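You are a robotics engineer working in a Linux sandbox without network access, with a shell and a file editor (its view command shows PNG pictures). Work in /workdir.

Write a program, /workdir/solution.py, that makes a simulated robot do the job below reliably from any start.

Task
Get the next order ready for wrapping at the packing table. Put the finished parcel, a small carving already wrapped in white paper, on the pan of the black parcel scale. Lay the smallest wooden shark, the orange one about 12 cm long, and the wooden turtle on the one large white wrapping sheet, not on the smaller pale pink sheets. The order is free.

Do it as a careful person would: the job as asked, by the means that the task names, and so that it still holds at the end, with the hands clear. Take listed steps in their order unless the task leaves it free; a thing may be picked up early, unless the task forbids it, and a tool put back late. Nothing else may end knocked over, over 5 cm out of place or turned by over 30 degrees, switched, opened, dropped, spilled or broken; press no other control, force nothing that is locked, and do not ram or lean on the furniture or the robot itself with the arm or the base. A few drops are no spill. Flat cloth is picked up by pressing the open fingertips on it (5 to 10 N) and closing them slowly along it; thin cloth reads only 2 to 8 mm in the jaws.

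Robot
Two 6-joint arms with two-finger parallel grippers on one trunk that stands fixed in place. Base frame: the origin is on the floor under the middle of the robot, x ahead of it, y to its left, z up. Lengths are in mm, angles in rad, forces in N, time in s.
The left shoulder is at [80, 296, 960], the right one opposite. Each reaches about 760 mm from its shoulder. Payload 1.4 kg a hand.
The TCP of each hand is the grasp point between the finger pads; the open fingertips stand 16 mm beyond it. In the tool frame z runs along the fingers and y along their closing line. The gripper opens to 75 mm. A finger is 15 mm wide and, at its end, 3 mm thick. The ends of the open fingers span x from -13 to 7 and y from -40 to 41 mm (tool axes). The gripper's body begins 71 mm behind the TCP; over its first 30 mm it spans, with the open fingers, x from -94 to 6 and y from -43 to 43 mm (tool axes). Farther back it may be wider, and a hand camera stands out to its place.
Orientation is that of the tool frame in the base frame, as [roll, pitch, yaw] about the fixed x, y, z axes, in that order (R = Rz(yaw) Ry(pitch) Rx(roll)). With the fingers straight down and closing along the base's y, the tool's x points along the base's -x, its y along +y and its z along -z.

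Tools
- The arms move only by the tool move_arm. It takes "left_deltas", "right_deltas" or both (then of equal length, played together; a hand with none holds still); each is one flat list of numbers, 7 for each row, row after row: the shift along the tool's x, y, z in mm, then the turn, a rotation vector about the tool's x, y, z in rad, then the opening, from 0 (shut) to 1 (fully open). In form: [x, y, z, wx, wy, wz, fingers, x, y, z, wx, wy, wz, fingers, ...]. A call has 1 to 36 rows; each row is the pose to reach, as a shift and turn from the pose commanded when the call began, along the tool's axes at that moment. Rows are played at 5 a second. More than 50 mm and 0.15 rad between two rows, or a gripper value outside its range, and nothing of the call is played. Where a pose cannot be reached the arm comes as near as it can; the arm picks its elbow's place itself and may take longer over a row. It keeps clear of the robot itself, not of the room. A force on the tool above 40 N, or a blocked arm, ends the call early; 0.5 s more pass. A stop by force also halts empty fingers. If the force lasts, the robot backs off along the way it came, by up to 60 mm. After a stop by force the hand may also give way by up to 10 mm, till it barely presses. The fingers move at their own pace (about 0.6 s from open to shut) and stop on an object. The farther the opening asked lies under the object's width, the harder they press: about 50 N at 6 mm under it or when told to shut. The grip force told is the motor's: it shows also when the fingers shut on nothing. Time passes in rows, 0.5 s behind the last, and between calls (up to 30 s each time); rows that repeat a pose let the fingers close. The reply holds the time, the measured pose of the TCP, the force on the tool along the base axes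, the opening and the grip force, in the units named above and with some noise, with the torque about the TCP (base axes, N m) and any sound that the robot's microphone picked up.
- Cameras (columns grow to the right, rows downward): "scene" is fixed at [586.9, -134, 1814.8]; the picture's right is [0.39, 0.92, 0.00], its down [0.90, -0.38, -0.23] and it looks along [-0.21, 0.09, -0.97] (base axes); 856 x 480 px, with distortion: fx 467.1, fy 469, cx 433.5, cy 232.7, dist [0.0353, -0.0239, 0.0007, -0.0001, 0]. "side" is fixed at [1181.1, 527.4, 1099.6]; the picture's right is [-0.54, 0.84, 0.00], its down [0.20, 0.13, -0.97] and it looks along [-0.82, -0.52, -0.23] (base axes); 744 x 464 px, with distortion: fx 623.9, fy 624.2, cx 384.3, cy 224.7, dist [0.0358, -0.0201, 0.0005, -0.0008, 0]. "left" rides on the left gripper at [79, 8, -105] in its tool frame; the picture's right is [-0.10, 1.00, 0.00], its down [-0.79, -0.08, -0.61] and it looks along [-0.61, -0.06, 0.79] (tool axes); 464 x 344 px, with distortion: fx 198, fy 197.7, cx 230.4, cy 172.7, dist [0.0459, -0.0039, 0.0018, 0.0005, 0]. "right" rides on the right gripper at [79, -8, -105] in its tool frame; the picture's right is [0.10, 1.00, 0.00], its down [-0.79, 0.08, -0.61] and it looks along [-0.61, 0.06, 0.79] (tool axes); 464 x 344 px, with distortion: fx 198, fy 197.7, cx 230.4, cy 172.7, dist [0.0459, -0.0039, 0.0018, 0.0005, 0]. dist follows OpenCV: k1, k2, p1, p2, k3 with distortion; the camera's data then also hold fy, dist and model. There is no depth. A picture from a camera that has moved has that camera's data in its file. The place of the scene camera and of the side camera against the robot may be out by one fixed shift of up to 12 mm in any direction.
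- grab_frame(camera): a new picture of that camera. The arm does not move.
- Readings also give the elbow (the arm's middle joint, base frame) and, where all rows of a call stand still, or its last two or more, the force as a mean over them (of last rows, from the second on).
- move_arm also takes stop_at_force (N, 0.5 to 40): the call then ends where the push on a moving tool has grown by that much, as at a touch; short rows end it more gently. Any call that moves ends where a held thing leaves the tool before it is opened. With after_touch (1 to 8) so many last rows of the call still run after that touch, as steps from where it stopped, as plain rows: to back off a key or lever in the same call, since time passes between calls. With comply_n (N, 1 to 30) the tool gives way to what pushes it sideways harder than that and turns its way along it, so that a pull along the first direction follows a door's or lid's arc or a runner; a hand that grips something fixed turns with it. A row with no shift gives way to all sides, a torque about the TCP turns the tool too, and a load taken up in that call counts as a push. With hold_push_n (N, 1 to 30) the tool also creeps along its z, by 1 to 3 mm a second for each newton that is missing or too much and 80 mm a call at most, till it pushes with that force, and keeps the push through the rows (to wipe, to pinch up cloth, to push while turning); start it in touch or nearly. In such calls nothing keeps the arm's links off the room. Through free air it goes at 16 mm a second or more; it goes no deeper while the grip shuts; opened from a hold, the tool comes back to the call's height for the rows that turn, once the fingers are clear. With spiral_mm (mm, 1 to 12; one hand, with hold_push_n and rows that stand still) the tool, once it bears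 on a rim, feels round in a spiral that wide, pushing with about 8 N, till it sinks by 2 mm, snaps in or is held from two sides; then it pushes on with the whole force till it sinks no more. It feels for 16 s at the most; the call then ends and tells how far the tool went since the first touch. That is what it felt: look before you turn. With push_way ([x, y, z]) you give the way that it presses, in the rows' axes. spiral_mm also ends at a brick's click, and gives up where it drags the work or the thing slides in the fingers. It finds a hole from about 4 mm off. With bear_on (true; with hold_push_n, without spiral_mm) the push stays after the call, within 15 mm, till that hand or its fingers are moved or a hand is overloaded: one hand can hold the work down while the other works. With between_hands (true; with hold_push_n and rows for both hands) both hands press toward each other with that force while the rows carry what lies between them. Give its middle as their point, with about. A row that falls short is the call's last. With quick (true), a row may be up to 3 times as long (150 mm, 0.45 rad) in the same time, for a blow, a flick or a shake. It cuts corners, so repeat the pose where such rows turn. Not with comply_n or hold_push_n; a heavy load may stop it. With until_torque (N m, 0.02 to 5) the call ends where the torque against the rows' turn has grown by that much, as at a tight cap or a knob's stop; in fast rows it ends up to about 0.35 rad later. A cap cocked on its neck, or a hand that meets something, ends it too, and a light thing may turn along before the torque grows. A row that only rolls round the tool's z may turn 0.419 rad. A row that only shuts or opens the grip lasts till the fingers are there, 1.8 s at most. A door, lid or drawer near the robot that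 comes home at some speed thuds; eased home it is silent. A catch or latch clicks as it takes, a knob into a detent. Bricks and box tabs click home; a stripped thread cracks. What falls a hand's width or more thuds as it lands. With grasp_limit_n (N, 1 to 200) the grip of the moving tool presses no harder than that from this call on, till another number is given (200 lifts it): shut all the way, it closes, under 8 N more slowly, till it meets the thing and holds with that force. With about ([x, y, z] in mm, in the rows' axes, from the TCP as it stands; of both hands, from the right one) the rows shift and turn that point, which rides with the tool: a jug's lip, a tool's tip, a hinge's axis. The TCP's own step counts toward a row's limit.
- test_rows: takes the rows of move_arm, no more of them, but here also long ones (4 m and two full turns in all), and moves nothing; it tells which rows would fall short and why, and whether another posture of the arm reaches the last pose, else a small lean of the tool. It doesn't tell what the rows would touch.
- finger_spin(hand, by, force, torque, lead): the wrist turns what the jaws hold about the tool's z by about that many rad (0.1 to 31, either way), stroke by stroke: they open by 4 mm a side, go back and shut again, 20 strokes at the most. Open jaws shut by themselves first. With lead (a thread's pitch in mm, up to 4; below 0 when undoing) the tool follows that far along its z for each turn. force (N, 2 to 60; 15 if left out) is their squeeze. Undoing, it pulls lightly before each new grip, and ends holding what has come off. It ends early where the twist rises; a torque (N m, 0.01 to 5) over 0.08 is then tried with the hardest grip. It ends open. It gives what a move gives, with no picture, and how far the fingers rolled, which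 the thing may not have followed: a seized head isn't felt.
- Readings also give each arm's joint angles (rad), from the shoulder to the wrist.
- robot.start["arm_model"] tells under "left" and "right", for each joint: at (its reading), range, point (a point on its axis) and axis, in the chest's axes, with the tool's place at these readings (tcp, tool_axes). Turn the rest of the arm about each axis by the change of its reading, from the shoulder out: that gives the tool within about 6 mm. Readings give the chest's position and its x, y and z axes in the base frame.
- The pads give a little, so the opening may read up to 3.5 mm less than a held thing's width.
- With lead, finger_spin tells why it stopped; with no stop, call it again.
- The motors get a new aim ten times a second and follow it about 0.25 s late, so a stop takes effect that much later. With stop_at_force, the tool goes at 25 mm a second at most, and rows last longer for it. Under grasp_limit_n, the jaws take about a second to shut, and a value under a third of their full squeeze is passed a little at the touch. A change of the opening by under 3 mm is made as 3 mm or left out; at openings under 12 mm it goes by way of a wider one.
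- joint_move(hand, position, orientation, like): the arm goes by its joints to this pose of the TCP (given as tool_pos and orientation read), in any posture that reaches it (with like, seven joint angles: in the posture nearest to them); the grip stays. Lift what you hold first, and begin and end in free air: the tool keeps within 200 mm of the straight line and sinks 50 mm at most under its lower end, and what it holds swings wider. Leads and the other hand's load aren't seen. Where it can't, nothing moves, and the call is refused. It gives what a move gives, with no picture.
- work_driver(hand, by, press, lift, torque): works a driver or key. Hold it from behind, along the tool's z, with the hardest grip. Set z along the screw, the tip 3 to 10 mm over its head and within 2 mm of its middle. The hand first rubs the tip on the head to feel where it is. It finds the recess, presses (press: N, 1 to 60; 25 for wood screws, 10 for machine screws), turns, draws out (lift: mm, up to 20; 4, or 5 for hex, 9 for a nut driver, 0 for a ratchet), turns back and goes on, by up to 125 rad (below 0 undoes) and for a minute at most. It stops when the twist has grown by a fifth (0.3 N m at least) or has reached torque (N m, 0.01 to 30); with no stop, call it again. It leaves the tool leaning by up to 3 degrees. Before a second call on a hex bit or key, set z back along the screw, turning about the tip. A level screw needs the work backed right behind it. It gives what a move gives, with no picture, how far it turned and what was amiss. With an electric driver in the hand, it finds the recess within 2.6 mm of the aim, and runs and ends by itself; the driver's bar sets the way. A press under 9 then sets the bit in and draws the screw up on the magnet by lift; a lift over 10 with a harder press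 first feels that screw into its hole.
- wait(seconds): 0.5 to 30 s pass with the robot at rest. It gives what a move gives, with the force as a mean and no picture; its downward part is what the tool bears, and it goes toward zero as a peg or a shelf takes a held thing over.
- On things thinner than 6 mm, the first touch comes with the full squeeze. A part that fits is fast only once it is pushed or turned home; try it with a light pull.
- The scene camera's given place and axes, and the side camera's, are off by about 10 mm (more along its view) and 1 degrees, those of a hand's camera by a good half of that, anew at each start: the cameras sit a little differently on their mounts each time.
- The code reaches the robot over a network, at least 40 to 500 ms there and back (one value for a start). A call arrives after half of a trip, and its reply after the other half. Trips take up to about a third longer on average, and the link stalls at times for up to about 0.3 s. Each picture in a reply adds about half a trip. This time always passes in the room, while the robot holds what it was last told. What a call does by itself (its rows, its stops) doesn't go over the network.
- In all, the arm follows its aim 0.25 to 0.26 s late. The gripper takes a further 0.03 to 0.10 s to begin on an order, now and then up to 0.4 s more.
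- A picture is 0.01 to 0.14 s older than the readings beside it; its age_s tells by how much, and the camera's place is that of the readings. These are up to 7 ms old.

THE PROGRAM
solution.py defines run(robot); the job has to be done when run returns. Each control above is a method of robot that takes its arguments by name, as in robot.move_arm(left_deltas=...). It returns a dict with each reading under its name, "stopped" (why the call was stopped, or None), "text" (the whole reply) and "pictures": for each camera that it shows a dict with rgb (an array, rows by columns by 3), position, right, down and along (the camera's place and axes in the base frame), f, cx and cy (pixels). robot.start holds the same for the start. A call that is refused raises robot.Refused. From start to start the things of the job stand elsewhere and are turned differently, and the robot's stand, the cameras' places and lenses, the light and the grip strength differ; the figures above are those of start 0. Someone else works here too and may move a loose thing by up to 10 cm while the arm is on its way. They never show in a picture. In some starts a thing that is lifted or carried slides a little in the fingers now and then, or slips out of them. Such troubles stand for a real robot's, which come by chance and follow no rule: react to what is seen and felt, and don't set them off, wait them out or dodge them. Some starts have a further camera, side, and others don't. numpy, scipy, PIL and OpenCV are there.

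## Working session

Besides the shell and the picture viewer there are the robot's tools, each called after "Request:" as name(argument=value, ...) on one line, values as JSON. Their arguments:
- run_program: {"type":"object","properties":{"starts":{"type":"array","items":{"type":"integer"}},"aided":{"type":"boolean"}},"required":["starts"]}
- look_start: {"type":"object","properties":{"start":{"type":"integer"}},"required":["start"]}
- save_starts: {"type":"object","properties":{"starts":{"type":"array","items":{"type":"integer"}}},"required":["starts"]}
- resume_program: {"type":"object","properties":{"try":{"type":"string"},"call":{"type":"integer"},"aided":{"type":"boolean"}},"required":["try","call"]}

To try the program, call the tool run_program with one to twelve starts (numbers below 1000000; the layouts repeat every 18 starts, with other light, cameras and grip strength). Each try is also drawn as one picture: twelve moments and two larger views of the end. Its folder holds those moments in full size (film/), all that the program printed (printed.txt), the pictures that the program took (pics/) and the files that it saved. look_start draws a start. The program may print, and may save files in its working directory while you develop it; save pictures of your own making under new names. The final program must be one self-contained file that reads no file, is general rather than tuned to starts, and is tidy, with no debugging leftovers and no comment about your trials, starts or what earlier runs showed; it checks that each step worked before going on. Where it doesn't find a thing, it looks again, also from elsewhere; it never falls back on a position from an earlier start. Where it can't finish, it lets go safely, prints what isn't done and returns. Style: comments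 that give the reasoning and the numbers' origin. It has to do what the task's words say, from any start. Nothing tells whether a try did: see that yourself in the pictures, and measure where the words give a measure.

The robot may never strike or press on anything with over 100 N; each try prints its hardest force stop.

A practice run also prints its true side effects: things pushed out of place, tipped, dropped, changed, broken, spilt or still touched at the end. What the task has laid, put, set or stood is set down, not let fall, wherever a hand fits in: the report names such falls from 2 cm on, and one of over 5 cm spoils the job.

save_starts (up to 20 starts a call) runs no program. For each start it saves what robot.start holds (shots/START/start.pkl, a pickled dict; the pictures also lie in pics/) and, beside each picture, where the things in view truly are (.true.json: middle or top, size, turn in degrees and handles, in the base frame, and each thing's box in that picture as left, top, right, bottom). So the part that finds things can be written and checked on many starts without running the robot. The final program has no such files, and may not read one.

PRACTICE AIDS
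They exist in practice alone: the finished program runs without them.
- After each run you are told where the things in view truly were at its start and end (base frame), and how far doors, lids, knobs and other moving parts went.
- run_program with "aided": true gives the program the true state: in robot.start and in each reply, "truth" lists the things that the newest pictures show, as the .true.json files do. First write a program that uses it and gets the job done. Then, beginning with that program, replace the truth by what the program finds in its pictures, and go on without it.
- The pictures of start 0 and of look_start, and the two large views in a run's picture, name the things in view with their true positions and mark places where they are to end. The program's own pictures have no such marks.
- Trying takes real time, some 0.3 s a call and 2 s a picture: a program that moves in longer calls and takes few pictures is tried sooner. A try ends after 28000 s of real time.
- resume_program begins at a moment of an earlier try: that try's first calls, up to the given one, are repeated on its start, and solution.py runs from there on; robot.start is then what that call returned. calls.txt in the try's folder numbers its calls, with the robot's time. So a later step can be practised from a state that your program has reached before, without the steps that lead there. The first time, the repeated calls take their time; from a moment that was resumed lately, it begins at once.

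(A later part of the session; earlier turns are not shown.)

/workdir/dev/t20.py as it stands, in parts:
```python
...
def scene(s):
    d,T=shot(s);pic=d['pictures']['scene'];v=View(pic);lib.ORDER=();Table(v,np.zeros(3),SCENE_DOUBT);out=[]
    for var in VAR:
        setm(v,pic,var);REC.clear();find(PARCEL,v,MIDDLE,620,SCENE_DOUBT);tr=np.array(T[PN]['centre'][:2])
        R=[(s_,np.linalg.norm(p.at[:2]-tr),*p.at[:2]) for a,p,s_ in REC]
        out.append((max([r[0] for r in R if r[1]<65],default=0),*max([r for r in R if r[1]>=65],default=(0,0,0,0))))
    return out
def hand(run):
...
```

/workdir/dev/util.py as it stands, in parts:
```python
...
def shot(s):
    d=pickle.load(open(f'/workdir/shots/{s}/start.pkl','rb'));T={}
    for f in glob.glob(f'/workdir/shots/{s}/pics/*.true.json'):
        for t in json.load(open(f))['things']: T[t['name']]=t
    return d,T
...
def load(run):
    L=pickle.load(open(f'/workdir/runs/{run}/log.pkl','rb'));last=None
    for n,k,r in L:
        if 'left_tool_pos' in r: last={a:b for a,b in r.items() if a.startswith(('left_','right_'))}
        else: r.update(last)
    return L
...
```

```bash
cd /workdir && cat src/50_arm.py src/60_plan.py
```

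```text
# ---------------------------------------------------------------- the arms
#
# A stance of a hand is x, y, z of the TCP, then yaw, lean and roll.  With all
# three at 0 the fingers point down and close along y, the camera behind them.
# Lean tips the fingers forward about their closing line, which adds reach.

DOWN = np.diag([-1.0, 1.0, -1.0])
# Out of the scene camera's way, and with the gripper's body above the carton.
PARKED = {"left": np.array([170, 535, 1000, 65 * DEG, 0, 0]), "right": np.array([255, -410, 1000, -20 * DEG, 0, 0])}
# The hand as balls (x, y, z, radius in the tool's frame): finger bases and rail, camera, wrist.
HAND = np.array([*[[x, y, z, 4] for x, z in product((-90, -42, 2), (-59, -81)) for y in (-70, 70)],
                 [79, 0, -105, 26], [-44, 0, -166, 42]], float)


class Setback(Exception):
    """A step has not worked; the hand lets go, and the table is looked at anew."""


def axes_of(stances):
    angles = stances[..., 3:] * [1, -1, 1]
    return Rotation.from_euler("ZYX", angles.reshape(-1, 3)).as_matrix().reshape(*angles.shape, 3) @ DOWN


def pose_of(stance):
    return Pose(stance[:3], axes_of(stance))


def carried(stances, points):
    """Where points of the tool's frame are in each of these stances."""
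    return stances[..., None, :3] + points @ np.swapaxes(axes_of(stances), -1, -2)


def raised(stances, height):
    return stances + [0, 0, height, 0, 0, 0]


def drawn_back(stances, height):
    """Back along the fingers till so much higher: what lay between them stays in the camera's view."""
    along = axes_of(stances)[..., 2]
    return stances + np.concatenate([along * height / along[..., 2:], 0 * along], axis=-1)


class Arm:
    """One arm.  Its joints are soft, so every move is reckoned from where it was last read."""

    def __init__(self, robot, side):
        self.robot, self.side = robot, side
        self.shoulder = np.array(robot.start["chest position"], float) + [60, 300 if side == "left" else -300, 0]
        self.opening = 1.0
        self.held = None
        self.slant = np.eye(3)              # how the readings are tilted against the true hand
        self.eye, self.eye_share = None, 0.35      # the camera in the tool's frame, and how well that is known
        self.note(robot.start)

    def note(self, reply):
        axes = Rotation.from_euler("xyz", reply[f"{self.side}_orientation"]).as_matrix()
        self.reading = Pose(np.array(reply[f"{self.side}_tool_pos"], float), axes)
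        self.width = reply[f"{self.side}_grip_width"]

    @property
    def pose(self):
        return Pose(self.reading.at, self.slant.T @ self.reading.axes)

    @property
    def stance(self):
        angles = Rotation.from_matrix(self.pose.axes @ DOWN).as_euler("ZYX") * [1, -1, 1]
        return self.unwound(np.r_[self.reading.at, angles])

    def unwound(self, stances):
        """The same stances, their yaw within half a turn of the way the arm points."""
        out = stances[..., :2] - self.shoulder[:2]
        bearing = np.arctan2(out[..., 1], out[..., 0])
        stances = stances.astype(float)
        stances[..., 3] = bearing + wrap(stances[..., 3] - bearing)
        return stances

    def slack(self, stances):
        """How far each stance is from the nearest limit of the arm (mm; a rad counts 200).

        Lengths and ranges are those of robot.start["arm_model"].
        """
        axes = self.slant @ axes_of(stances)
        wrist = stances[..., :3] - axes @ [44, 0, 166.3] - self.shoulder
        radius = np.hypot(wrist[..., 0], wrist[..., 1])
        outward = wrist * [1, 1, 0] / radius[..., None]
        fingers = axes[..., 2]
        pitch = np.arctan2(-fingers[..., 2], (fingers * outward).sum(axis=-1))
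        sideways = np.arcsin((fingers * np.cross(UP, outward)).sum(axis=-1).clip(-1, 1))
        under = -np.sin(pitch)[..., None] * outward - np.cos(pitch)[..., None] * UP
        spin = np.arctan2((under * axes[..., 1]).sum(axis=-1), (under * axes[..., 0]).sum(axis=-1))
        ahead, above = radius - 20 - 74 * np.cos(pitch), wrist[..., 2] + 74 * np.sin(pitch)
        span, upper, fore = np.hypot(ahead, above), 264.0, 252.3
        droop = np.arccos(((span ** 2 + fore ** 2 - upper ** 2) / (2 * span * fore)).clip(-1, 1))
        nod = pitch + np.arctan2(above, ahead) - droop - 0.24
        # Nearer than 180 mm to the shoulder's axis the camera would meet the arm's foot.
        near = np.hypot(*np.moveaxis(stances[..., :2] - self.shoulder[:2], -1, 0)) - 180
        return np.min([upper + fore - span, near, 200 * (1.536 - np.abs(nod)),
                       200 * (1.5 - np.abs(sideways)), 200 * (2.059 - np.abs(spin))], axis=0)

    def play(self, poses, **options):
        """Moves through these poses of the readings, one a row."""
        steps = [self.reading.inverse() @ pose for pose in poses]
        rows = [float(number) for step in steps for number in (*step.at, *turn_of(step.axes), self.opening)]
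        try:
            reply = self.robot.move_arm(**{f"{self.side}_deltas": rows}, **options)
        except self.robot.Refused as refusal:
            raise Setback(f"a move was refused: {refusal}") from refusal
        self.note(reply)
        if self.held and (self.width < 0.5 * self.held.width or "left the tool" in (reply["stopped"] or "")):
            self.held = None
            raise Setback("it slipped out of the fingers")
        if reply["stopped"]:
            raise Setback(reply["stopped"])

    def move(self, goal, pace=35, leg=400):
        """Goes straight to a stance, at `pace` mm a row, taking a new reading every `leg` mm."""
        start, goal = self.stance, self.unwound(goal)
        rows = int(max(np.linalg.norm((goal - start)[:3]) / pace, np.abs(goal - start)[3:].sum() / 0.12)) + 1
        done = 0
        for part in np.array_split(np.arange(rows), -(-rows // min(20, int(leg / pace)))):
            done += len(part)
            stances = np.linspace(self.stance, start + (goal - start) * done / rows, len(part) + 1)[1:]
            poses = [Pose(stance[:3], self.slant @ axes_of(stance)) for stance in stances]
            self.play(poses + poses[-1:])

    def trim(self, goal, within):
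        """Makes up for what friction leaves short: ahead of the hand, across it and in height.

        What is near enough is left alone, for a joint that turns back sticks
        at first, and the others then carry the hand off sideways.
        """
        level = turn(goal[3] * UP)
        for _ in range(4):
            short = (goal[:3] - self.reading.at) @ level
            short[np.abs(short) <= within] = 0
            if not short.any():
                return
            steps = np.linspace(0, level @ short, int(np.linalg.norm(short) / 10) + 2)
            self.play([self.reading.shifted(step) for step in (*steps[1:], steps[-1])])

    def settle(self, goal, within, pace=15):
        self.move(goal, pace)
        self.trim(goal, within)

    def set_fingers(self, opening, rows=3, **options):
        self.opening = opening
        self.play([self.reading] * rows, **options)

    def touch_down(self, expected):
        """Sinks in small steps till the readings fall behind, and takes that push off again.

        5 mm behind is a push of about 4 N.  Well above the expected height, friction
        is the likelier cause, which holds the arm back by up to 12 mm.
        """
        behind = 0.0
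        for _ in range(45):
            before = self.reading.at[2]
            self.play([self.reading.shifted(-3 * UP)] * 2)
            sunk = before - self.reading.at[2]
            behind = 0.0 if sunk > 2 else behind + 3 - sunk
            if behind > (5 if self.reading.at[2] < expected + 6 else 14):
                self.play([self.reading.shifted((behind + 3) * UP)] * 2)
                return
        raise Setback("nothing was felt under the hand")

    def look(self):
        """A picture of the hand's camera, the hand itself marked as hiding the room."""
        view = View(self.robot.grab_frame(camera=self.side)["pictures"][self.side], shaded=True)
        view.clear[2 * len(view.clear) // 3:] = 0              # the gripper's body fills the lowest third
        if self.opening == 1 and self.width > 73:
            self.find_fingers(view)
        view.camera = self.pose @ (self.eye or self.reading.inverse() @ view.camera)
        for part in FINGERS.parts:
            shut = np.sign(part[0, 1]) * (75 - self.width) / 2
            view.hide(self.pose.place(part[:, :3] - [0, shut, 0]), 3)
        return view

    def find_fingers(self, view):
        """The camera sits some mm off its given place; the open fingers in its picture tell how."""
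        points, normals = outline(FINGERS, self.reading, view, 5)
        seen = sample(view.clear, view.project(self.reading.place(points)) + [0, 15]) > 0.99
        shifts = np.array(list(product(np.arange(-20, 21, 2.0), repeat=3)))
        pixels = view.project(self.reading.place(points[seen] + shifts[:, None]))
        steps = sample(view.dark, pixels - 2 * normals[seen]) - sample(view.dark, pixels + 2 * normals[seen])
        guess = self.reading @ Pose(shifts[np.tanh(steps / FINGERS.contrast).mean(axis=1).argmax()], np.eye(3))
        tool, share = refine(FINGERS, guess, view, self.reading, [10, 10, 10, 0.008, 0.008, 0.008])
        if share > self.eye_share:
            self.eye, self.eye_share = tool.inverse() @ view.camera, share

    def sight(self, thing, expected, tracking=False):
        """Where the hand's camera shows a thing near the expected pose, or None.

        Things lie level, so a tilt that is seen is the hand's, and is noted as that.
        """
        view = self.look()
        if tracking:
            poses = find(thing, view, expected.at, 20, TRACK_DOUBT, expected.yaw)
        else:                     # the scene camera is out by up to 5 cm, and someone may have moved it by 10 more
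            poses = (find(thing, view, expected.at, 50, AIM_DOUBT, expected.yaw)
                     or find(thing, view, expected.at, 150, HAND_DOUBT))
        if not poses:
            return None
        seen = poses[0]
        tilt = turn(np.cross(UP, seen.axes[:, 2]))
        self.slant = self.slant @ tilt
        level = Pose(self.reading.at + (seen.at - self.reading.at) @ tilt, tilt.T @ seen.axes)
        return Pose(level.at, turn(level.yaw * UP))


# ---------------------------------------------------------------- planning
#
# Each choice is the cheapest of many candidates.  A cost of 1 is a small
# drawback; what cannot be done costs IMPOSSIBLE.

IMPOSSIBLE = 1e4
HOVER = 95.0                      # over the grip: high enough to clear the heap and see 10 cm all round
CARRY = 30.0                      # things are carried low, so that a slip does no harm


def short_of(values, wanted, least):
    """The cost of having less room than wanted: 9 at the least that will do."""
    return (3 * np.maximum(wanted - values, 0) / (wanted - least)) ** 2 + IMPOSSIBLE * (values < least)


def fingertips(opening):
    half = 37.5 * opening + 2
    return np.array([[x, side * y, z, 3] for x, y, z in ((-5, half, 14), (5, half, 14), (-20, half + 6, -11), (4, half + 6, -11))
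                     for side in (1, -1)], float)


def hardship(arm, table, stances, balls, but):
    """The cost of stances near the arm's limits, or that bring the hand or these balls near something."""
    cost = short_of(arm.slack(stances), 50, 6)
    if table is not None:
        balls = np.r_[HAND, balls]
        points = carried(stances, balls[:, :3])
        cost += short_of(table.gaps(points, balls[:, 3], but), 30, -6)
        cost += short_of((points[..., 2] - balls[:, 3])[..., :len(HAND)].min(axis=-1) - table.level, 35, 10)
    return cost


def grip_stances(thing, along, twist, lean, roll):
    """Stances in the thing's frame: the fingers' axis through its waist, the lower tip just off the table."""
    z = thing.tip_height + 16 * np.cos(lean) + 6.5 * np.abs(np.sin(lean)) + 37.5 * thing.opening * np.abs(np.sin(roll))
    stances = np.stack(np.broadcast_arrays(along, 0, 12, twist, lean, roll), axis=-1).astype(float)
    return drawn_back(stances, (z - 12)[..., None])


def on_thing(grips, at, yaw):
    """Stances given in the frame of a thing that lies there, in the base frame."""
    x, y, cos, sin = grips[..., 0], grips[..., 1], np.cos(yaw), np.sin(yaw)
    return np.stack(np.broadcast_arrays(
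        at[..., 0] + x * cos - y * sin, at[..., 1] + x * sin + y * cos, at[..., 2] + grips[..., 2],
        yaw + grips[..., 3], grips[..., 4], grips[..., 5]), axis=-1)


def resting_places(table, thing):
    """Places and yaws where the thing would be as the task wants it, with a cost for each."""
    yaws = np.arange(0, 360, 15) * DEG
    if thing is PARCEL:
        scale = table.where(SCALE)
        # Square to the pan it leaves the most room all round.
        return np.tile(scale.place(PAN), (len(yaws), 1)), scale.yaw + yaws, np.sin(2 * yaws) ** 2
    spots = level_grid(XS, YS, TABLE_Z)[::5, ::5][table.sheet[::5, ::5] > thing.radius] + table.shift
    at, yaws = np.repeat(spots, len(yaws), axis=0), np.tile(yaws, len(spots))
    corners = on_thing(np.c_[thing.footprint, 0 * thing.footprint], at[:, None], yaws[:, None])[..., :3]
    cost = short_of(table.read(table.sheet, corners).min(axis=1), 60, 12)
    cost += short_of(table.gaps(corners, 0, [thing]), 50, 10)
    for other in (SHARK, TURTLE):
        if other is not thing and other in table.poses and not table.in_place(other):
            away = np.linalg.norm(at - table.where(other).at, axis=1)
            cost += (away.max() - away) / 60                   # leave the near side to the one still to come
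    keep = cost < IMPOSSIBLE
    return at[keep], yaws[keep], cost[keep]


def choose_place(arm, table, thing, grip, places):
    """The cost and the stance of the best set-down from this grip."""
    at, yaws, cost = places
    # A thing gripped with some roll settles square between the jaws or rocks level on release.
    stances = arm.unwound(on_thing(grip * [1, 1, 1, 1, 1, 0], at, yaws))
    near = arm.slack(stances) > 0
    if not near.any():
        return IMPOSSIBLE, None
    stances, tips = stances[near], fingertips(thing.opening)
    # The scale is what the parcel is set on, not something to keep off.
    but = (thing, SCALE) if thing is PARCEL else (thing,)
    cost = cost[near] + hardship(arm, table, stances, tips, but) + hardship(arm, table, raised(stances, CARRY), tips, but) / 3
    return cost.min(), stances[cost.argmin()]


def choose_grip(arm, table, thing):
    """The cost of the best way to take the thing and set it down, and the grip in the thing's frame."""
    pose = table.where(thing)
    along, flip, twist, lean, roll = np.array(list(product(
        thing.grip_at, (0, 180), (0, -7, 7, -14, 14), range(-15, 46, 5), (0, -5, 5, -10, 10, -16, 16, -24, 24)))).T
    grips = grip_stances(thing, along, (flip + twist) * DEG, lean * DEG, roll * DEG)
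    stances = arm.unwound(on_thing(grips, pose.at, pose.yaw))
    tips = fingertips(thing.opening)
    cost = ((along - thing.grip_at[0]) / 12) ** 2 + (twist / 5) ** 2 + (lean / 22) ** 2 + (roll / 4) ** 2
    cost += np.abs(stances[:, 3] - arm.stance[3]) / 2          # no needless turn
    under = SCALE if table.floor_at(pose.at) > TABLE_Z else None
    cost += hardship(arm, table, stances, tips, (thing, under))
    for lifted in (raised(stances, CARRY), drawn_back(stances, HOVER)):
        cost += hardship(arm, table, lifted, tips, (thing, under)) / 3
    places = resting_places(table, thing)
    best_cost, best, tried = IMPOSSIBLE / 3, None, set()
    for number in np.argsort(cost):
        if cost[number] >= best_cost:
            break
        if lean[number] not in tried:                          # where it can be set down depends on the lean
            tried.add(lean[number])
            total = cost[number] + choose_place(arm, table, thing, grips[number], places)[0]
            if total < best_cost:
                best_cost, best = total, grips[number]
    return best_cost, best


def choose_way(arm, table, start, goal, balls, but=(), over_table=False):
    """The cost and the corner of the best way of two straight legs."""
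    start, goal = arm.unwound(start), arm.unwound(goal)
    steps = np.arange(-200, 201, 25)
    dx, dy, turned, high = np.array(list(product(steps, steps, (0.5, 0, 1), {0, 0 if over_table else abs(goal[2] - start[2]) / 2}))).T
    corners = np.c_[(start + goal)[:3] / 2 + np.c_[dx, dy, high], start[3:] + turned[:, None] * (goal - start)[3:]]
    ways = np.concatenate([np.linspace(start, corners, 10)[1:], np.linspace(corners, goal, 10)[1:-1]])
    length = np.linalg.norm((corners - start)[:, :3], axis=1) + np.linalg.norm((goal - corners)[:, :3], axis=1)
    cost = hardship(arm, table, ways, balls, but)
    if over_table:                # what slips must not land on the floor
        cost += short_of(table.read(table.top, ways), 70, -15)
    cost = (1 + cost.mean(axis=0)) * (length + 50) / 100 + np.abs(turned - 0.5) / 5 + np.hypot(dx, dy) / 1000
    return cost.min(), corners[cost.argmin()]
```

```bash
cd /workdir && cat src/70_job.py; cat dev/devwrap.py; cat build.sh; cat dev/sc.py; cat dev/lib.py; cat dev/util.py
```

```text
# ---------------------------------------------------------------- the job

SQUEEZE = 22                      # N: ample for some 100 g, and gentle on paper and fins
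TRIES = 6                         # for each thing
LOOKOUTS = (("left", 400, 480), ("left", 420, 280), ("left", 400, 90), ("right", 400, -90), ("right", 440, -250))


class Job:
    def __init__(self, robot):
        self.robot = robot
        self.arms = {side: Arm(robot, side) for side in PARKED}
        self.table = None
        self.anchored = False     # whether the scene camera's error has been measured

    def travel(self, arm, goal):
        """Takes an empty hand to a stance in free air."""
        if np.linalg.norm((goal - arm.stance)[:3]) > 40:
            arm.move(choose_way(arm, self.table, arm.stance, goal, fingertips(1))[1])
        arm.move(goal)

    def park(self):
        for side, arm in self.arms.items():
            arm.slant = np.eye(3)
            if np.linalg.norm((PARKED[side] - arm.stance)[:3]) > 25:
                self.travel(arm, PARKED[side])

    def survey(self):
        """Draws the table anew, and sends the hands to look for what the scene camera doesn't show."""
        self.park()
        view = View(self.robot.grab_frame(camera="scene")["pictures"]["scene"])
        self.table = table = Table(view, SCENE_DOUBT, self.table)
        for side, x, y in LOOKOUTS:
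            missing = [thing for thing in (SCALE, *ORDER) if thing not in table.poses]
            if not missing and table.sheet is not None:
                break
            self.travel(self.arms[side], np.array([x, y, TABLE_Z + 220, 0, 5 * DEG, 0]))
            view = self.arms[side].look()
            view.camera = view.camera.shifted(-table.shift)
            closer = Table(view, HAND_DOUBT, table)
            for thing in missing:
                if thing in closer.poses:
                    table.enter(thing, closer.where(thing))
            if table.sheet is None:
                table.sheet = closer.sheet
        self.park()

    def check_scale(self):
        """Finds the scale with the hand's camera.  That also tells the scene camera's error."""
        if SCALE not in self.table.poses:
            raise Setback("the scale is not to be seen")
        arm, expected = self.arms["right"], self.table.where(SCALE)
        if not self.anchored:     # the fingers show best against the pale cloth and sheet, away from the carton
            self.travel(arm, np.r_[expected.at + [-25, 140, 215], 30 * DEG, 0, 0])
            arm.look()
        self.travel(arm, np.r_[expected.at + [-25, 20, 215], 0, 0, 0])      # the whole scale in view, the hand above the carton
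        seen = arm.sight(SCALE, expected)
        if seen is None:
            raise Setback("the hand's camera doesn't show the scale")
        self.table.shift = self.table.shift + (seen.at - expected.at) * [1, 1, 0]
        self.table.enter(SCALE, seen)
        self.anchored = True

    def aim(self, thing):
        """Brings the better placed hand over the thing, and returns that arm and its grip."""
        table = self.table
        plans = [(*choose_grip(arm, table, thing), arm) for arm in self.arms.values()]
        _, grip, arm = min(plans, key=lambda plan: plan[0])
        for number in range(4):
            if grip is None:
                raise Setback("no grip can be reached")
            expected = table.where(thing)
            self.travel(arm, drawn_back(on_thing(grip, expected.at, expected.yaw), HOVER))
            seen = arm.sight(thing, expected)
            if seen is None:
                raise Setback("the hand's camera doesn't show it")
            off, turned = (seen.at - expected.at) * [1, 1, 0], abs(wrap(seen.yaw - expected.yaw))
            if number == 0 and thing is not PARCEL and np.linalg.norm(off) < 30:
                table.shift = table.shift + off    # far from the scale, the camera's error is a little different
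            table.enter(thing, seen)
            if number > 0 and np.linalg.norm(off) < 12 and turned < 6 * DEG:
                return arm, grip
            grip = choose_grip(arm, table, thing)[1]
        raise Setback("it doesn't lie still")

    def take(self, arm, thing, grip):
        """Comes down round the thing, looking again on the way, and shuts the fingers."""
        pose = self.table.where(thing)
        arm.opening = thing.opening
        for height in (thing.height + 8, 0):
            goal = on_thing(grip, pose.at, pose.yaw)
            if height:
                arm.settle(drawn_back(goal, height), np.add(thing.leeway, 2))
            else:
                arm.move(raised(goal, 6), pace=10)
                if arm.reading.at[2] > goal[2] + 20:
                    raise Setback("the fingers came down on something")
                arm.trim(goal, thing.leeway)
            seen = arm.sight(thing, pose, tracking=True)
            if seen is None or np.linalg.norm(seen.at - pose.at) > 15:
                raise Setback("it is no longer where it was")
            pose = seen
        miss = pose.local(arm.reading.at) - grip[:3]
        if (np.abs(miss) > np.add(thing.leeway, 5)).any():
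            raise Setback("the fingers are not round it")
        arm.set_fingers(0, rows=6, grasp_limit_n=SQUEEZE)
        if abs(arm.width - thing.width) > 9:
            raise Setback(f"the grip is {arm.width:.0f} mm wide, not about {thing.width:.0f}")
        arm.held = thing
        self.table.enter(thing, pose)
        return grip + [miss[0], 0, miss[2], 0, 0, 0]           # the jaws centre it, but only sideways

    def carry(self, arm, thing, grip):
        """Takes the held thing to its place, low over the table and round what stands there."""
        table = self.table
        _, goal = choose_place(arm, table, thing, grip, resting_places(table, thing))
        if goal is None:
            raise Setback("its place cannot be reached")
        start = arm.stance
        balls = np.r_[fingertips(thing.width / 75), np.c_[pose_of(grip).local(thing.footprint), np.zeros(16)]]
        ways = []
        low, but = (CARRY + 6, (thing, SCALE)) if thing is PARCEL else (CARRY, (thing,))      # the scale is 20 mm high
        for height, cost in ((low, 0), (low + HEAP_HEIGHT, 300)):      # over the top only where there is no way round
            above, over = (raised(end, TABLE_Z + height - table.floor_at(end[:3])) for end in (start, goal))
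            way_cost, corner = choose_way(arm, table, above, over, balls, but, over_table=True)
            ways.append((cost + way_cost, above, corner, over))
        _, above, corner, over = min(ways, key=lambda way: way[0])
        arm.settle(above, (20, 20, 6), pace=10)
        for stance in (corner, over):
            arm.move(stance, pace=18, leg=75)
        arm.trim(over, (5, 5, 8))
        arm.move(raised(goal, 10), pace=10)
        return goal[2]

    def let_go(self, arm, expected=TABLE_Z + 25):
        """Sets down what the hand holds, and draws it back clear of the table."""
        if arm.held:
            arm.touch_down(expected)
            arm.held = None
        if arm.opening == 0 and arm.width > 8:
            arm.set_fingers(min(1.0, (arm.width + 20) / 75))               # no wider, for the tips may touch the sheet
        height = TABLE_Z + HOVER + 20 - arm.reading.at[2]
        if height > 10:
            arm.move(raised(arm.stance, height), pace=15, leg=60)       # straight up, or the tips drag the sheet
        if arm.opening < 1:
            arm.set_fingers(1.0, rows=1)

    def put_in_place(self, thing):
        if thing is PARCEL or not self.anchored and SCALE in self.table.poses:
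            self.check_scale()
        if thing not in self.table.poses:
            raise Setback("it is not to be seen")
        if thing is not PARCEL and self.table.sheet is None:
            raise Setback("the white sheet is not to be seen")
        arm, grip = self.aim(thing)
        grip = self.take(arm, thing, grip)
        self.let_go(arm, self.carry(arm, thing, grip))

    def recover(self):
        """Empties both hands and lifts them, whatever has gone wrong."""
        for arm in self.arms.values():
            for _ in range(3):
                try:
                    self.let_go(arm)
                    break
                except Setback as setback:
                    print(f"{arm.side} hand: {setback}")


def run(robot):
    job = Job(robot)
    tries = dict.fromkeys(ORDER, 0)
    waiting = list(ORDER)
    for _ in range(TRIES * len(ORDER) + 1):
        thing = None
        try:
            job.survey()
            waiting = [thing for thing in ORDER if not job.table.in_place(thing)]
            thing = min(waiting, key=tries.get, default=None)
            if thing is None or tries[thing] == TRIES:
                break
            tries[thing] += 1
            job.put_in_place(thing)
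        except Setback as setback:
            print(f"{thing.name if thing else 'looking round'}: {setback}")
            job.recover()
    if waiting:
        print("Not done:", ", ".join(f"the {thing.name} is not in its place" for thing in waiting))
    else:
        print("Done: the parcel is on the scale, the shark and the turtle are on the white sheet.")


# ---- development log
import pickle as _pk, time as _time, sys as _sys
class _Log:
    def __init__(s,robot):
        s.r=robot; s.start=robot.start; s.Refused=robot.Refused; s.L=[('start',{},robot.start)]; s.N=[]
    def __getattr__(s,n):
        f=getattr(s.r,n)
        def g(*a,**k):
            fr=_sys._getframe(1);st=[]
            while fr and fr.f_code.co_name!='_run':
                if fr.f_code.co_name not in('w','run'): st.append(fr.f_code.co_name)
                fr=fr.f_back
            r=f(*a,**k); r['stack']='<'.join(st[:4]); s.L.append((n,k,r)); return r
        return g
_LOG=[None]
def _plain(x):
    if isinstance(x,Pose): return ('pose',x.at.copy(),x.axes.copy())
    if isinstance(x,Thing): return x.name
    if isinstance(x,(list,tuple)): return [_plain(y) for y in x]
    if isinstance(x,(Arm,)): return x.side
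    if isinstance(x,(View,Table)): return None
    return x
def _note(*a): _LOG[0].N.append((len(_LOG[0].L)-1,*_plain(a)))
def _wrap(name,after,owner=None):
    f=getattr(owner,name) if owner else globals()[name]
    def w(*a,**k):
        r=f(*a,**k); after(r,*a,**k); return r
    if owner: setattr(owner,name,w)
    else: globals()[name]=w
_wrap('refine',lambda r,th,p,v,*a:_note('refine',th,r[0],r[1],v.camera))
_wrap('sight',lambda r,s,th,e,*a,**k:_note('sight',s,th,e,r,s.slant.copy(),s.reading,s.eye),Arm)
_wrap('move',lambda r,s,g,*a,**k:_note('move',s,s.unwound(g),s.stance),Arm)
_wrap('choose_grip',lambda r,a,t,th,*x:_note('grip',a,th,r))
_wrap('choose_way',lambda r,a,t,s,g,*x,**k:_note('way',a,s,g,r))
_wrap('survey',lambda r,s,*a:_note('survey',[(t,s.table.where(t)) for t in s.table.poses],s.table.shift),Job)
_run0=run
def _run(robot):
    _LOG[0]=_Log(robot);t=_time.time()
    try: _run0(_LOG[0])
    finally:
        _pk.dump(_LOG[0].L,open('log.pkl','wb'));_pk.dump(_LOG[0].N,open('notes.pkl','wb'))
def run(robot): _run(robot)
#!/bin/bash
cd /workdir
if [ "$1" = dev ]; then cat src/*.py dev/devwrap.py > solution.py; else cat src/*.py > solution.py; fi
python -c "import ast;ast.parse(open('/workdir/solution.py').read())" && wc -l solution.py
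"""sc.py run:call ... : the Table of logged scene pictures"""
import sys;sys.path.insert(0,'/workdir/dev')
from util import *
import lib
from lib import *
REC=[];r0=lib.refine
def rec(th,p,v,*a):
    o=r0(th,p,v,*a);REC.append((th,*o));return o
lib.refine=rec
ims=[]
for a in sys.argv[1:]:
    run,idx=a.split(':');L=load(run);S=[i for i,(n,k,r) in enumerate(L) if k.get('camera')=='scene']
    for j in map(int,idx.split(',')):
        pic=L[S[j]][2]['pictures']['scene'];v=View(pic);REC.clear();t=Table(v,SCENE_DOUBT)
        u=v.project(level_grid(np.arange(XS[0],XS[-1],1.5),np.arange(YS[0],YS[-1],1.5),750)).astype(np.float32)
        im=cv2.remap(pic['rgb'],u[...,0],u[...,1],cv2.INTER_LINEAR)
        for m,c in [(t.top,(0,255,0)),(t.sheet,(0,0,255))]+[(d,(255,0,255) if isinstance(k,str) else (0,255,255)) for k,(d,_) in t.obstacles.items()]:
            if m is not None: cv2.drawContours(im,[2*q for q in cv2.findContours((m>0).astype(np.uint8),cv2.RETR_LIST,cv2.CHAIN_APPROX_SIMPLE)[0]],-1,c,1)
        cv2.putText(im,f'{run} #{S[j]}',(5,500),0,.7,(0,255,0),2);ims.append(im)
        for th in (SCALE,*ORDER):
            R=sorted([x for x in REC if x[0] is th],key=lambda x:-x[2]);o=[]
            for x in R:
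                if all(np.linalg.norm(x[1].at[:2]-q[:2])>40 for q in o): o.append(np.r_[x[1].at[:2],x[2],t.read(t.top,x[1].at[None])])
            print(run,j,th.name,th in t.poses,*[f'({q[0]:.0f},{q[1]:.0f}) {q[2]:.2f} in{q[3]:.0f}' for q in o[:2]])
grid(ims,2,'dev/a.png')
import glob as _g
exec(''.join(open(f).read() for f in sorted(_g.glob('/workdir/src/*.py'))))
import pickle, json, glob, numpy as np, cv2
from scipy.spatial.transform import Rotation as Rot
np.set_printoptions(precision=2, suppress=True, linewidth=170)
def rv(v): return Rot.from_rotvec(v).as_matrix()
def Kof(p): return np.array([[p['f'],0,p['cx']],[0,p.get('fy',p['f']),p['cy']],[0,0,1]])
def pose(p): return np.stack([p['right'],p['down'],p['along']],1),np.array(p['position'],float)
def proj(p,X,R=None,c=None):
    if R is None:R,c=pose(p)
    Xc=(np.asarray(X,float)-c)@R
    x=Xc[...,0]/Xc[...,2];y=Xc[...,1]/Xc[...,2];r2=x*x+y*y
    k1,k2,p1,p2,k3=p['dist'];g=1+r2*(k1+r2*(k2+r2*k3))
    u=np.stack([p['f']*(x*g+2*p1*x*y+p2*(r2+2*x*x))+p['cx'],p['fy']*(y*g+p1*(r2+2*y*y)+2*p2*x*y)+p['cy']],-1)
    u[(Xc[...,2]<1)|(r2>2.6)]=-1e4
    return u
def rays(p,uv):
    n=cv2.undistortPointsIter(np.asarray(uv,float).reshape(-1,1,2),Kof(p),np.array(p['dist'],float),None,None,(3,30,1e-6)).reshape(-1,2)
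    d=np.c_[n,np.ones(len(n))];return d/np.linalg.norm(d,axis=1)[:,None]
def ortho(p,x0,x1,y0,y1,z,s=1.,R=None,c=None):
    X,Y=np.meshgrid(np.arange(x0,x1,1/s),np.arange(y0,y1,1/s),indexing='ij')
    u=proj(p,np.stack([X,Y,np.full_like(X,z)],-1),R,c).astype(np.float32)
    return cv2.remap(p['rgb'],u[...,0],u[...,1],cv2.INTER_CUBIC)
def shot(s):
    d=pickle.load(open(f'/workdir/shots/{s}/start.pkl','rb'));T={}
    for f in glob.glob(f'/workdir/shots/{s}/pics/*.true.json'):
        for t in json.load(open(f))['things']: T[t['name']]=t
    return d,T
def grid(ims,cols,out,rgb=True):
    H=max(i.shape[0] for i in ims); W=max(i.shape[1] for i in ims)
    rows=(len(ims)+cols-1)//cols
    M=np.zeros((rows*H,cols*W,3),np.uint8)
    for k,i in enumerate(ims):
        if i.ndim==2:i=np.dstack([i]*3)
        M[k//cols*H:k//cols*H+i.shape[0],k%cols*W:k%cols*W+i.shape[1]]=i
    cv2.imwrite(out,M[:,:,::-1] if rgb else M)
def rect(t):
    a=np.radians(t['yaw']);R=np.array([[np.cos(a),-np.sin(a)],[np.sin(a),np.cos(a)]])
    return (np.array([[1,1],[1,-1],[-1,-1],[-1,1]])*np.array(t['size'][:2])/2)@R.T+t.get('centre',t.get('top'))[:2]
def load(run):
    L=pickle.load(open(f'/workdir/runs/{run}/log.pkl','rb'));last=None
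    for n,k,r in L:
        if 'left_tool_pos' in r: last={a:b for a,b in r.items() if a.startswith(('left_','right_'))}
        else: r.update(last)
    return L
def overlay(L,th,p,v,rgb,size=300,pad=30,label=''):
    loc,nr=L['outline'](th,p,v,2.0);px=v.project(p.place(loc));q=px.clip([0,0],rgb.shape[1::-1]);c=(q.max(0)+q.min(0))/2;k=size/(np.ptp(q,axis=0).max()+pad)
    im=cv2.warpAffine(rgb,np.array([[k,0,size/2-k*c[0]],[0,k,size/2-k*c[1]]]),(size,size),flags=cv2.INTER_CUBIC)
    for q in (px-c)*k+size/2: cv2.circle(im,(int(round(q[0])),int(round(q[1]))),1,(0,255,255),-1)
    cv2.putText(im,label,(3,14),0,.45,(0,255,0),1)
    return im
```

```bash
cd /workdir && ls runs/ runs/009* | head -50; cat dev/show.py dev/track.py dev/res.py dev/ed.py; cat dev/t17.py | head -60
```

```text
runs/:
002_start0
003_start0
003_start13
003_start5
006_start0
006_start2
006_start9
007_start0
007_start2
007_start7
007_start9
008_start0
008_start1
008_start3
008_start4
008_start6
008_start7
009_start10
009_start11
009_start12
009_start13
009_start14
009_start15
009_start16
009_start17
009_start5
009_start8

runs/009_start10:
calls.txt
film
film.png
log.pkl
notes.pkl
pics
printed.txt
solution.py

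runs/009_start11:
calls.txt
film
film.png
log.pkl
notes.pkl
pics
printed.txt
solution.py

runs/009_start12:
"""show.py out.png filter run... : best fit of every hand picture"""
import sys;sys.path.insert(0,'/workdir/dev')
from util import *
from lib import *
TH={t.name:t for t in (SHARK,TURTLE,PARCEL,SCALE)}
ims=[]
for run in sys.argv[3:]:
    L=pickle.load(open(f'/workdir/runs/{run}/log.pkl','rb'));N=pickle.load(open(f'/workdir/runs/{run}/notes.pkl','rb'))
    for i,(n,k,r) in enumerate(L):
        if n!='grab_frame' or k['camera']=='scene':continue
        F=[x for x in N if x[0]==i and x[1]=='refine' and x[2]!='fingers']
        if not F: continue
        f=max(F,key=lambda x:x[4])
        if sys.argv[2]!='all' and not(f[2] in sys.argv[2] or (sys.argv[2].startswith('<') and f[4]<float(sys.argv[2][1:]) and f[2]!='scale')):continue
        pic=r['pictures'][k['camera']];v=View(pic);v.camera=Pose(*f[5][1:]);p=Pose(*f[3][1:])
        ims.append(overlay(globals(),TH[f[2]],p,v,pic['rgb'],label=f'{run[4:]} #{i} {f[4]:.2f}'))
grid(ims[:30],6,sys.argv[1])
"""track.py prefix : what the truth tells of each run"""
import sys,os;sys.path.insert(0,'/workdir/dev')
from util import *
NM={'wooden orange shark carving':'shark','wooden turtle carving':'turtle','carving wrapped in paper':'parcel','parcel scale':'scale','white wrapping sheet':'sheet'}
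Z={'shark':768,'turtle':762,'parcel':766}
for d in sorted(glob.glob(f'/workdir/runs/{sys.argv[1]}*'),key=lambda d:(d.split('_start')[0],int(d.split('start')[-1]))):
    L=pickle.load(open(d+'/log.pkl','rb'));last={};top={};ev=[];first={}
    for i,(n,k,r) in enumerate(L):
        for t in r.get('truth',[]):
            if t['name'] not in NM: continue
            nm=NM[t['name']];v=np.array([*t['centre'],t.get('yaw',0),t.get('tilt',0)]).astype(int);first.setdefault(nm,v)
            if nm in Z: top[nm]=max(top.get(nm,0),int(v[2]-Z[nm]))
            if nm in last:
                o=last[nm];dd=np.linalg.norm((v-o)[:2]);held=nm in Z and 'carry' in r.get('stack','')
                if dd>12 and not held: ev.append(f'#{i} {nm} moved {o.tolist()}->{v.tolist()}')
                elif nm in Z and o[2]-v[2]>12 and 'left the tool' in (r.get('stopped') or '') or nm in Z and abs(v[4]-o[4])>20: ev.append(f'#{i} {nm} fell {o.tolist()}->{v.tolist()}')
            last[nm]=v
    print(os.path.basename(d),'high',top,'pan miss',(last['parcel']-last['scale'])[:2]-[17,0],'sheet',(last['sheet']-first['sheet'])[:2],'scale',(last['scale']-first['scale'])[:2],*['\n    '+e for e in ev])
"""res.py prefix : a line for each run"""
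import sys;sys.path.insert(0,'/workdir/dev')
from util import *
import re,os
for d in sorted(glob.glob(f'/workdir/runs/{sys.argv[1]}*'),key=lambda d:(d.split('_start')[0],int(d.split('start')[-1]))):
    P=open(d+'/printed.txt').read().strip().split('\n')
    print(os.path.basename(d),len(open(d+'/calls.txt').readlines()),'calls |',' | '.join(p[:70] for p in P))
def sub(f,a,b):
    import glob
    f=glob.glob(f'/workdir/src/{f}*')[0]
    s=open(f).read(); assert s.count(a)==1,(f,a,s.count(a)); open(f,'w').write(s.replace(a,b))
"""scene detection: true share against best false share"""
import sys;sys.path.insert(0,'/workdir/dev')
from util import *
import lib
from lib import *
from multiprocessing import Pool
NM={'shark':'wooden orange shark carving','turtle':'wooden turtle carving','parcel':'carving wrapped in paper','scale':'parcel scale'}
def cases():
    C=[]
    for s in range(58):
        d,T=shot(s);C.append((f's{s}',d['pictures']['scene'],T))
    return C
REC=[];r0=lib.refine
def rec(th,p,v,*a):
    o=r0(th,p,v,*a);REC.append((th,*o));return o
lib.refine=rec
def one(c):
    name,pic,T=c;REC.clear();v=View(pic);t=Table(v,np.zeros(3),SCENE_DOUBT);out={}
    for th in (SCALE,*ORDER):
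        if NM[th.name] not in T: continue
        tr=np.array(T[NM[th.name]]['centre'][:2]);R=[(np.linalg.norm(p.at[:2]-tr),s) for a,p,s in REC if a is th]
        out[th.name]=(max([s for d,s in R if d<65],default=0),max([s for d,s in R if d>=65],default=0),th in t.poses and np.linalg.norm(t.poses[th].at[:2]-tr)<65)
    return name,out
if __name__=='__main__':
    with Pool(2) as p: res=p.map(one,cases())
    for n in ('scale','parcel','shark','turtle'):
        a=np.array([o[n] for _,o in res if n in o],float);nm=[k for k,o in res if n in o]
        print(n,'found',int(a[:,2].sum()),'of',len(a),'true low',[(nm[i],round(a[i,0],2)) for i in np.argsort(a[:,0])[:7]],'false high',[(nm[i],round(a[i,1],2)) for i in np.argsort(-a[:,1])[:5]])
```

View /workdir/dev/a.png

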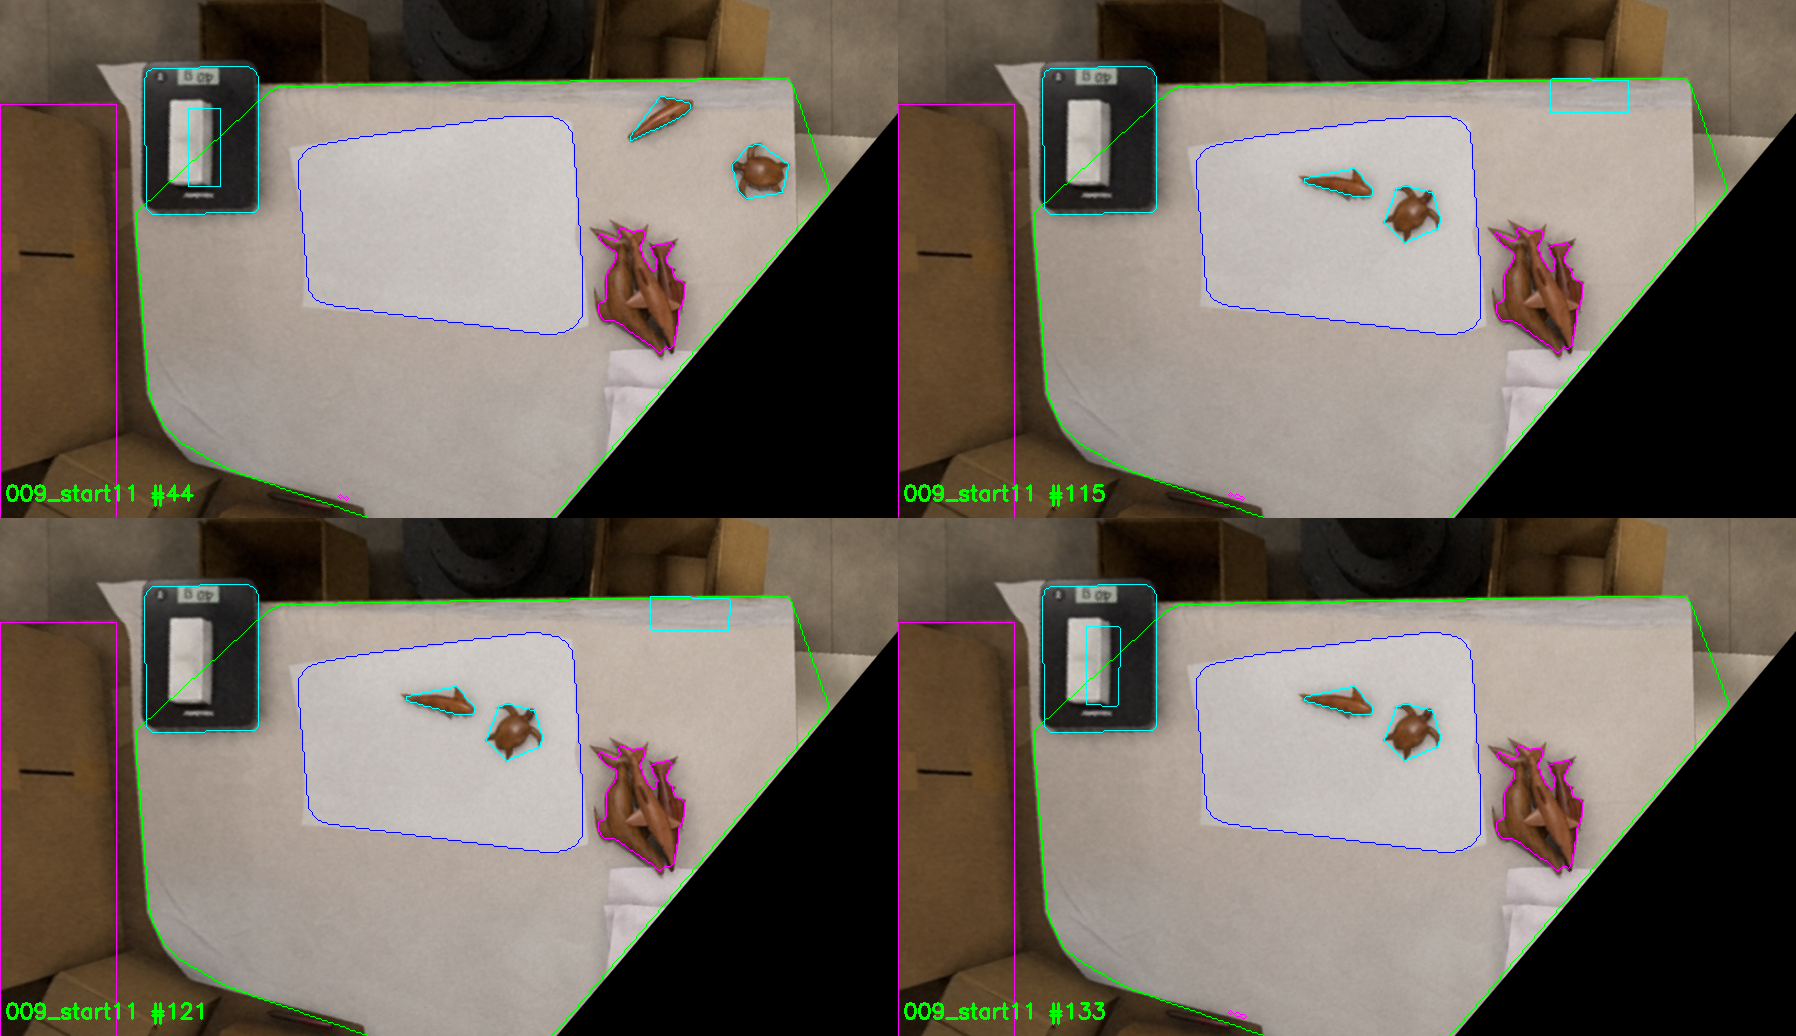

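```bash
cd /workdir && cp -r src src_v2 && cat > dev/mkset.py <<'EOF'
"""collects logged hand views and scene views into dev/hand.pkl, dev/scene.pkl"""
import sys,os;sys.path.insert(0,'/workdir/dev')
from util import *
NM={'wooden orange shark carving':'shark','wooden turtle carving':'turtle','carving wrapped in paper':'parcel','parcel scale':'scale','white wrapping sheet':'sheet'}
H=[];S=[]
for s in range(58):
    d,T=shot(s);S.append(dict(name=f's{s}',pic=d['pictures']['scene'],truth={NM[k]:v for k,v in T.items() if k in NM}))
for d in sorted(glob.glob('/workdir/runs/*')):
    run=os.path.basename(d)
    if int(run[:3])<7 or not os.path.exists(d+'/notes.pkl'): continue
    L=load(run);N=pickle.load(open(d+'/notes.pkl','rb'));T={};TT=[]
    for n,k,r in L:
        for t in r.get('truth',[]):
            if t['name'] in NM: T[NM[t['name']]]=t
        TT.append(dict(T))
    if not T: continue
    seen=set()
    for i,(n,k,r) in enumerate(L):
        if k.get('camera')=='scene':
            key=str([(np.round(np.array(t['centre'])/5)).tolist() for t in TT[i].values()])
            if key in seen: continue
            seen.add(key);S.append(dict(name=f'{run}#{i}',pic=r['pictures']['scene'],truth=TT[i]))
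    for x in N:
        if x[1]!='sight': continue
        i,_,side,th,e,res,slant,reading,eye=x[:9]
        F=[y for y in N if y[0]==i and y[1]=='refine' and y[2]!='fingers']
        if not F or eye is None: continue
        r=L[i][2];best=max(F,key=lambda y:y[4])
        H.append(dict(name=f'{run}#{i}',pic=r['pictures'][side],camera=F[0][5][1:],eye=eye[1:],width=r[side+'_grip_width'],thing=th,expected=e[1:],
                      tracking='take' in r['stack'],found=res is not None,best=best[3][1:],share=best[4],truth=TT[i].get(th)))
pickle.dump(H,open('/workdir/dev/hand.pkl','wb'));pickle.dump(S,open('/workdir/dev/scene.pkl','wb'))
print(len(H),len(S))
EOF
python dev/mkset.py; python - <<'EOF'
import pickle,numpy as np
H=pickle.load(open('/workdir/dev/hand.pkl','rb'))
for h in H:
    if h['thing']=='parcel': print(h['name'],h['tracking'],h['found'],round(h['share'],2),np.round(h['best'][0]-h['truth']['centre']).astype(int),end=' | ')
EOF
```

```text
309 146
007_start0#11 False True 0.9 [  0   3 -31] | 007_start0#13 False True 0.96 [  6   3 -30] | 007_start0#15 True True 0.88 [  7   5 -29] | 007_start0#18 True True 0.77 [  7   4 -30] | 007_start0#93 False True 0.91 [  1   2 -29] | 007_start0#95 False True 0.97 [  6   2 -29] | 007_start0#97 True False 0.29 [-14   6 -23] | 007_start0#107 False True 0.82 [  0   7 -33] | 007_start0#109 False True 0.9 [  8   4 -30] | 007_start0#112 True True 0.72 [ 11   5 -31] | 007_start0#117 True False 0.65 [ 20   5 -31] | 007_start0#127 False True 0.82 [  1   4 -32] | 007_start0#129 False True 0.92 [  8   3 -29] | 007_start0#131 True True 0.81 [ 10   3 -31] | 007_start0#136 True False 0.55 [ 13   7 -23] | 007_start0#146 False True 0.87 [  0   3 -31] | 007_start0#148 False True 0.93 [  7   2 -30] | 007_start0#150 True True 0.8 [  9   4 -31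] | 007_start0#155 True False 0.24 [ 41   2 -30] | 007_start2#11 False True 0.66 [-354  372   -6] | 007_start2#14 False True 0.7 [-380  405    2] | 007_start2#17 False False 0.59 [-421  410    5] | 007_start2#95 False True 0.82 [  1  -2 -29] | 007_start2#97 False True 0.83 [  2  -5 -27] | 007_start2#99 True True 0.88 [  5  -5 -26] | 007_start2#102 True True 0.83 [  5  -4 -25] | 007_start7#11 False True 0.78 [ -2  -6 -26] | 007_start7#13 False True 0.88 [  6 -11 -27] | 007_start7#15 True True 0.86 [  5  -8 -27] | 007_start7#18 True True 0.72 [  6  -7 -25] | 007_start7#118 False True 0.95 [ -6   1 -17] | 007_start7#120 False True 0.99 [ -6  -1 -16] | 007_start7#122 True False 0.42 [ -3  70 -13] | 007_start9#11 False True 0.89 [ -2  -2 -18] | 007_start9#13 True True 0.93 [  6  -9 -17] | 007_start9#18 True True 0.84 [  5  -8 -17] | 008_start0#11 False True 0.91 [  5   5 -32] | 008_start0#13 False True 0.92 [ 11   4 -31] | 008_start0#15 True True 0.87 [  8   5 -31] | 008_start0#18 True False 0.47 [  9   0 -26] | 008_start0#78 False True 0.88 [  6   5 -32] | 008_start0#80 False True 0.95 [ 10   4 -30] | 008_start0#82 True True 0.85 [  9   6 -31] | 008_start0#85 True True 0.59 [  8   0 -27] | 008_start1#11 False False 0.69 [  8   5 -20] | 008_start1#82 False True 0.72 [  5   0 -20] | 008_start1#84 False True 0.77 [  6   2 -20] | 008_start1#86 True True 0.77 [  6   4 -19] | 008_start1#89 True True 0.77 [  6   3 -18] | 008_start3#11 False True 0.92 [  2   6 -21] | 008_start3#13 False True 0.89 [  7   6 -19] | 008_start3#16 True True 0.87 [  6   1 -22] | 008_start3#18 True True 0.8 [  4   2 -22] | 008_start4#10 False True 0.95 [  2  -3 -20] | 008_start4#12 False True 0.97 [  5  -4 -19] | 008_start4#15 True True 0.84 [  3  -6 -20] | 008_start4#17 True True 0.87 [  3  -4 -20] | 008_start6#11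 False True 0.86 [  2  -1 -22] | 008_start6#13 False True 0.84 [  5   0 -19] | 008_start6#16 True True 0.79 [  3  -1 -21] | 008_start6#18 True True 0.85 [  4   0 -23] | 008_start7#11 False True 0.76 [  3  -6 -28] | 008_start7#13 False True 0.78 [  4  -7 -22] | 008_start7#15 True True 0.72 [  4 -11 -23] | 008_start7#18 True True 0.58 [  5 -10 -25] | 009_start10#15 False True 0.67 [ -4  -3 -18] | 009_start10#17 False False 0.58 [ -1  -7 -19] | 009_start10#96 False False 0.6 [-42 -50 -14] | 009_start10#140 False True 0.62 [ -5  -2 -18] | 009_start10#142 False True 0.62 [ -3  -5 -18] | 009_start10#144 True True 0.71 [ -3  -7 -21] | 009_start10#147 True True 0.56 [ -1  -7 -21] | 009_start11#14 False True 0.7 [  6  -3 -24] | 009_start11#16 False True 0.74 [  4  -3 -32] | 009_start11#18 True True 0.79 [  5  -3 -28] | 009_start11#21 True True 0.8 [  5  -2 -25] | 009_start14#14 False True 0.81 [  3   4 -22] | 009_start14#16 False True 0.81 [  5  -3 -22] | 009_start14#18 True True 0.8 [  6  -2 -20] | 009_start14#21 True True 0.73 [  5  -1 -20] | 009_start16#14 False True 0.84 [  4   3 -20] | 009_start16#16 False True 0.79 [  3   3 -21] | 009_start16#18 True True 0.84 [  2  -2 -20] | 009_start16#20 True True 0.46 [  9   2 -21] | 009_start17#14 False True 0.83 [  6   2 -24] | 009_start17#16 False True 0.79 [ 10   1 -22] | 009_start17#18 True True 0.72 [  7   0 -23] | 009_start17#21 True False 0.42 [  5  -3 -18] | 009_start17#86 False True 0.79 [  6   2 -23] | 009_start17#88 False True 0.82 [  8   0 -23] | 009_start17#90 True True 0.71 [  7   0 -23] | 009_start17#93 True True 0.52 [  5  -2 -18] | 
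```

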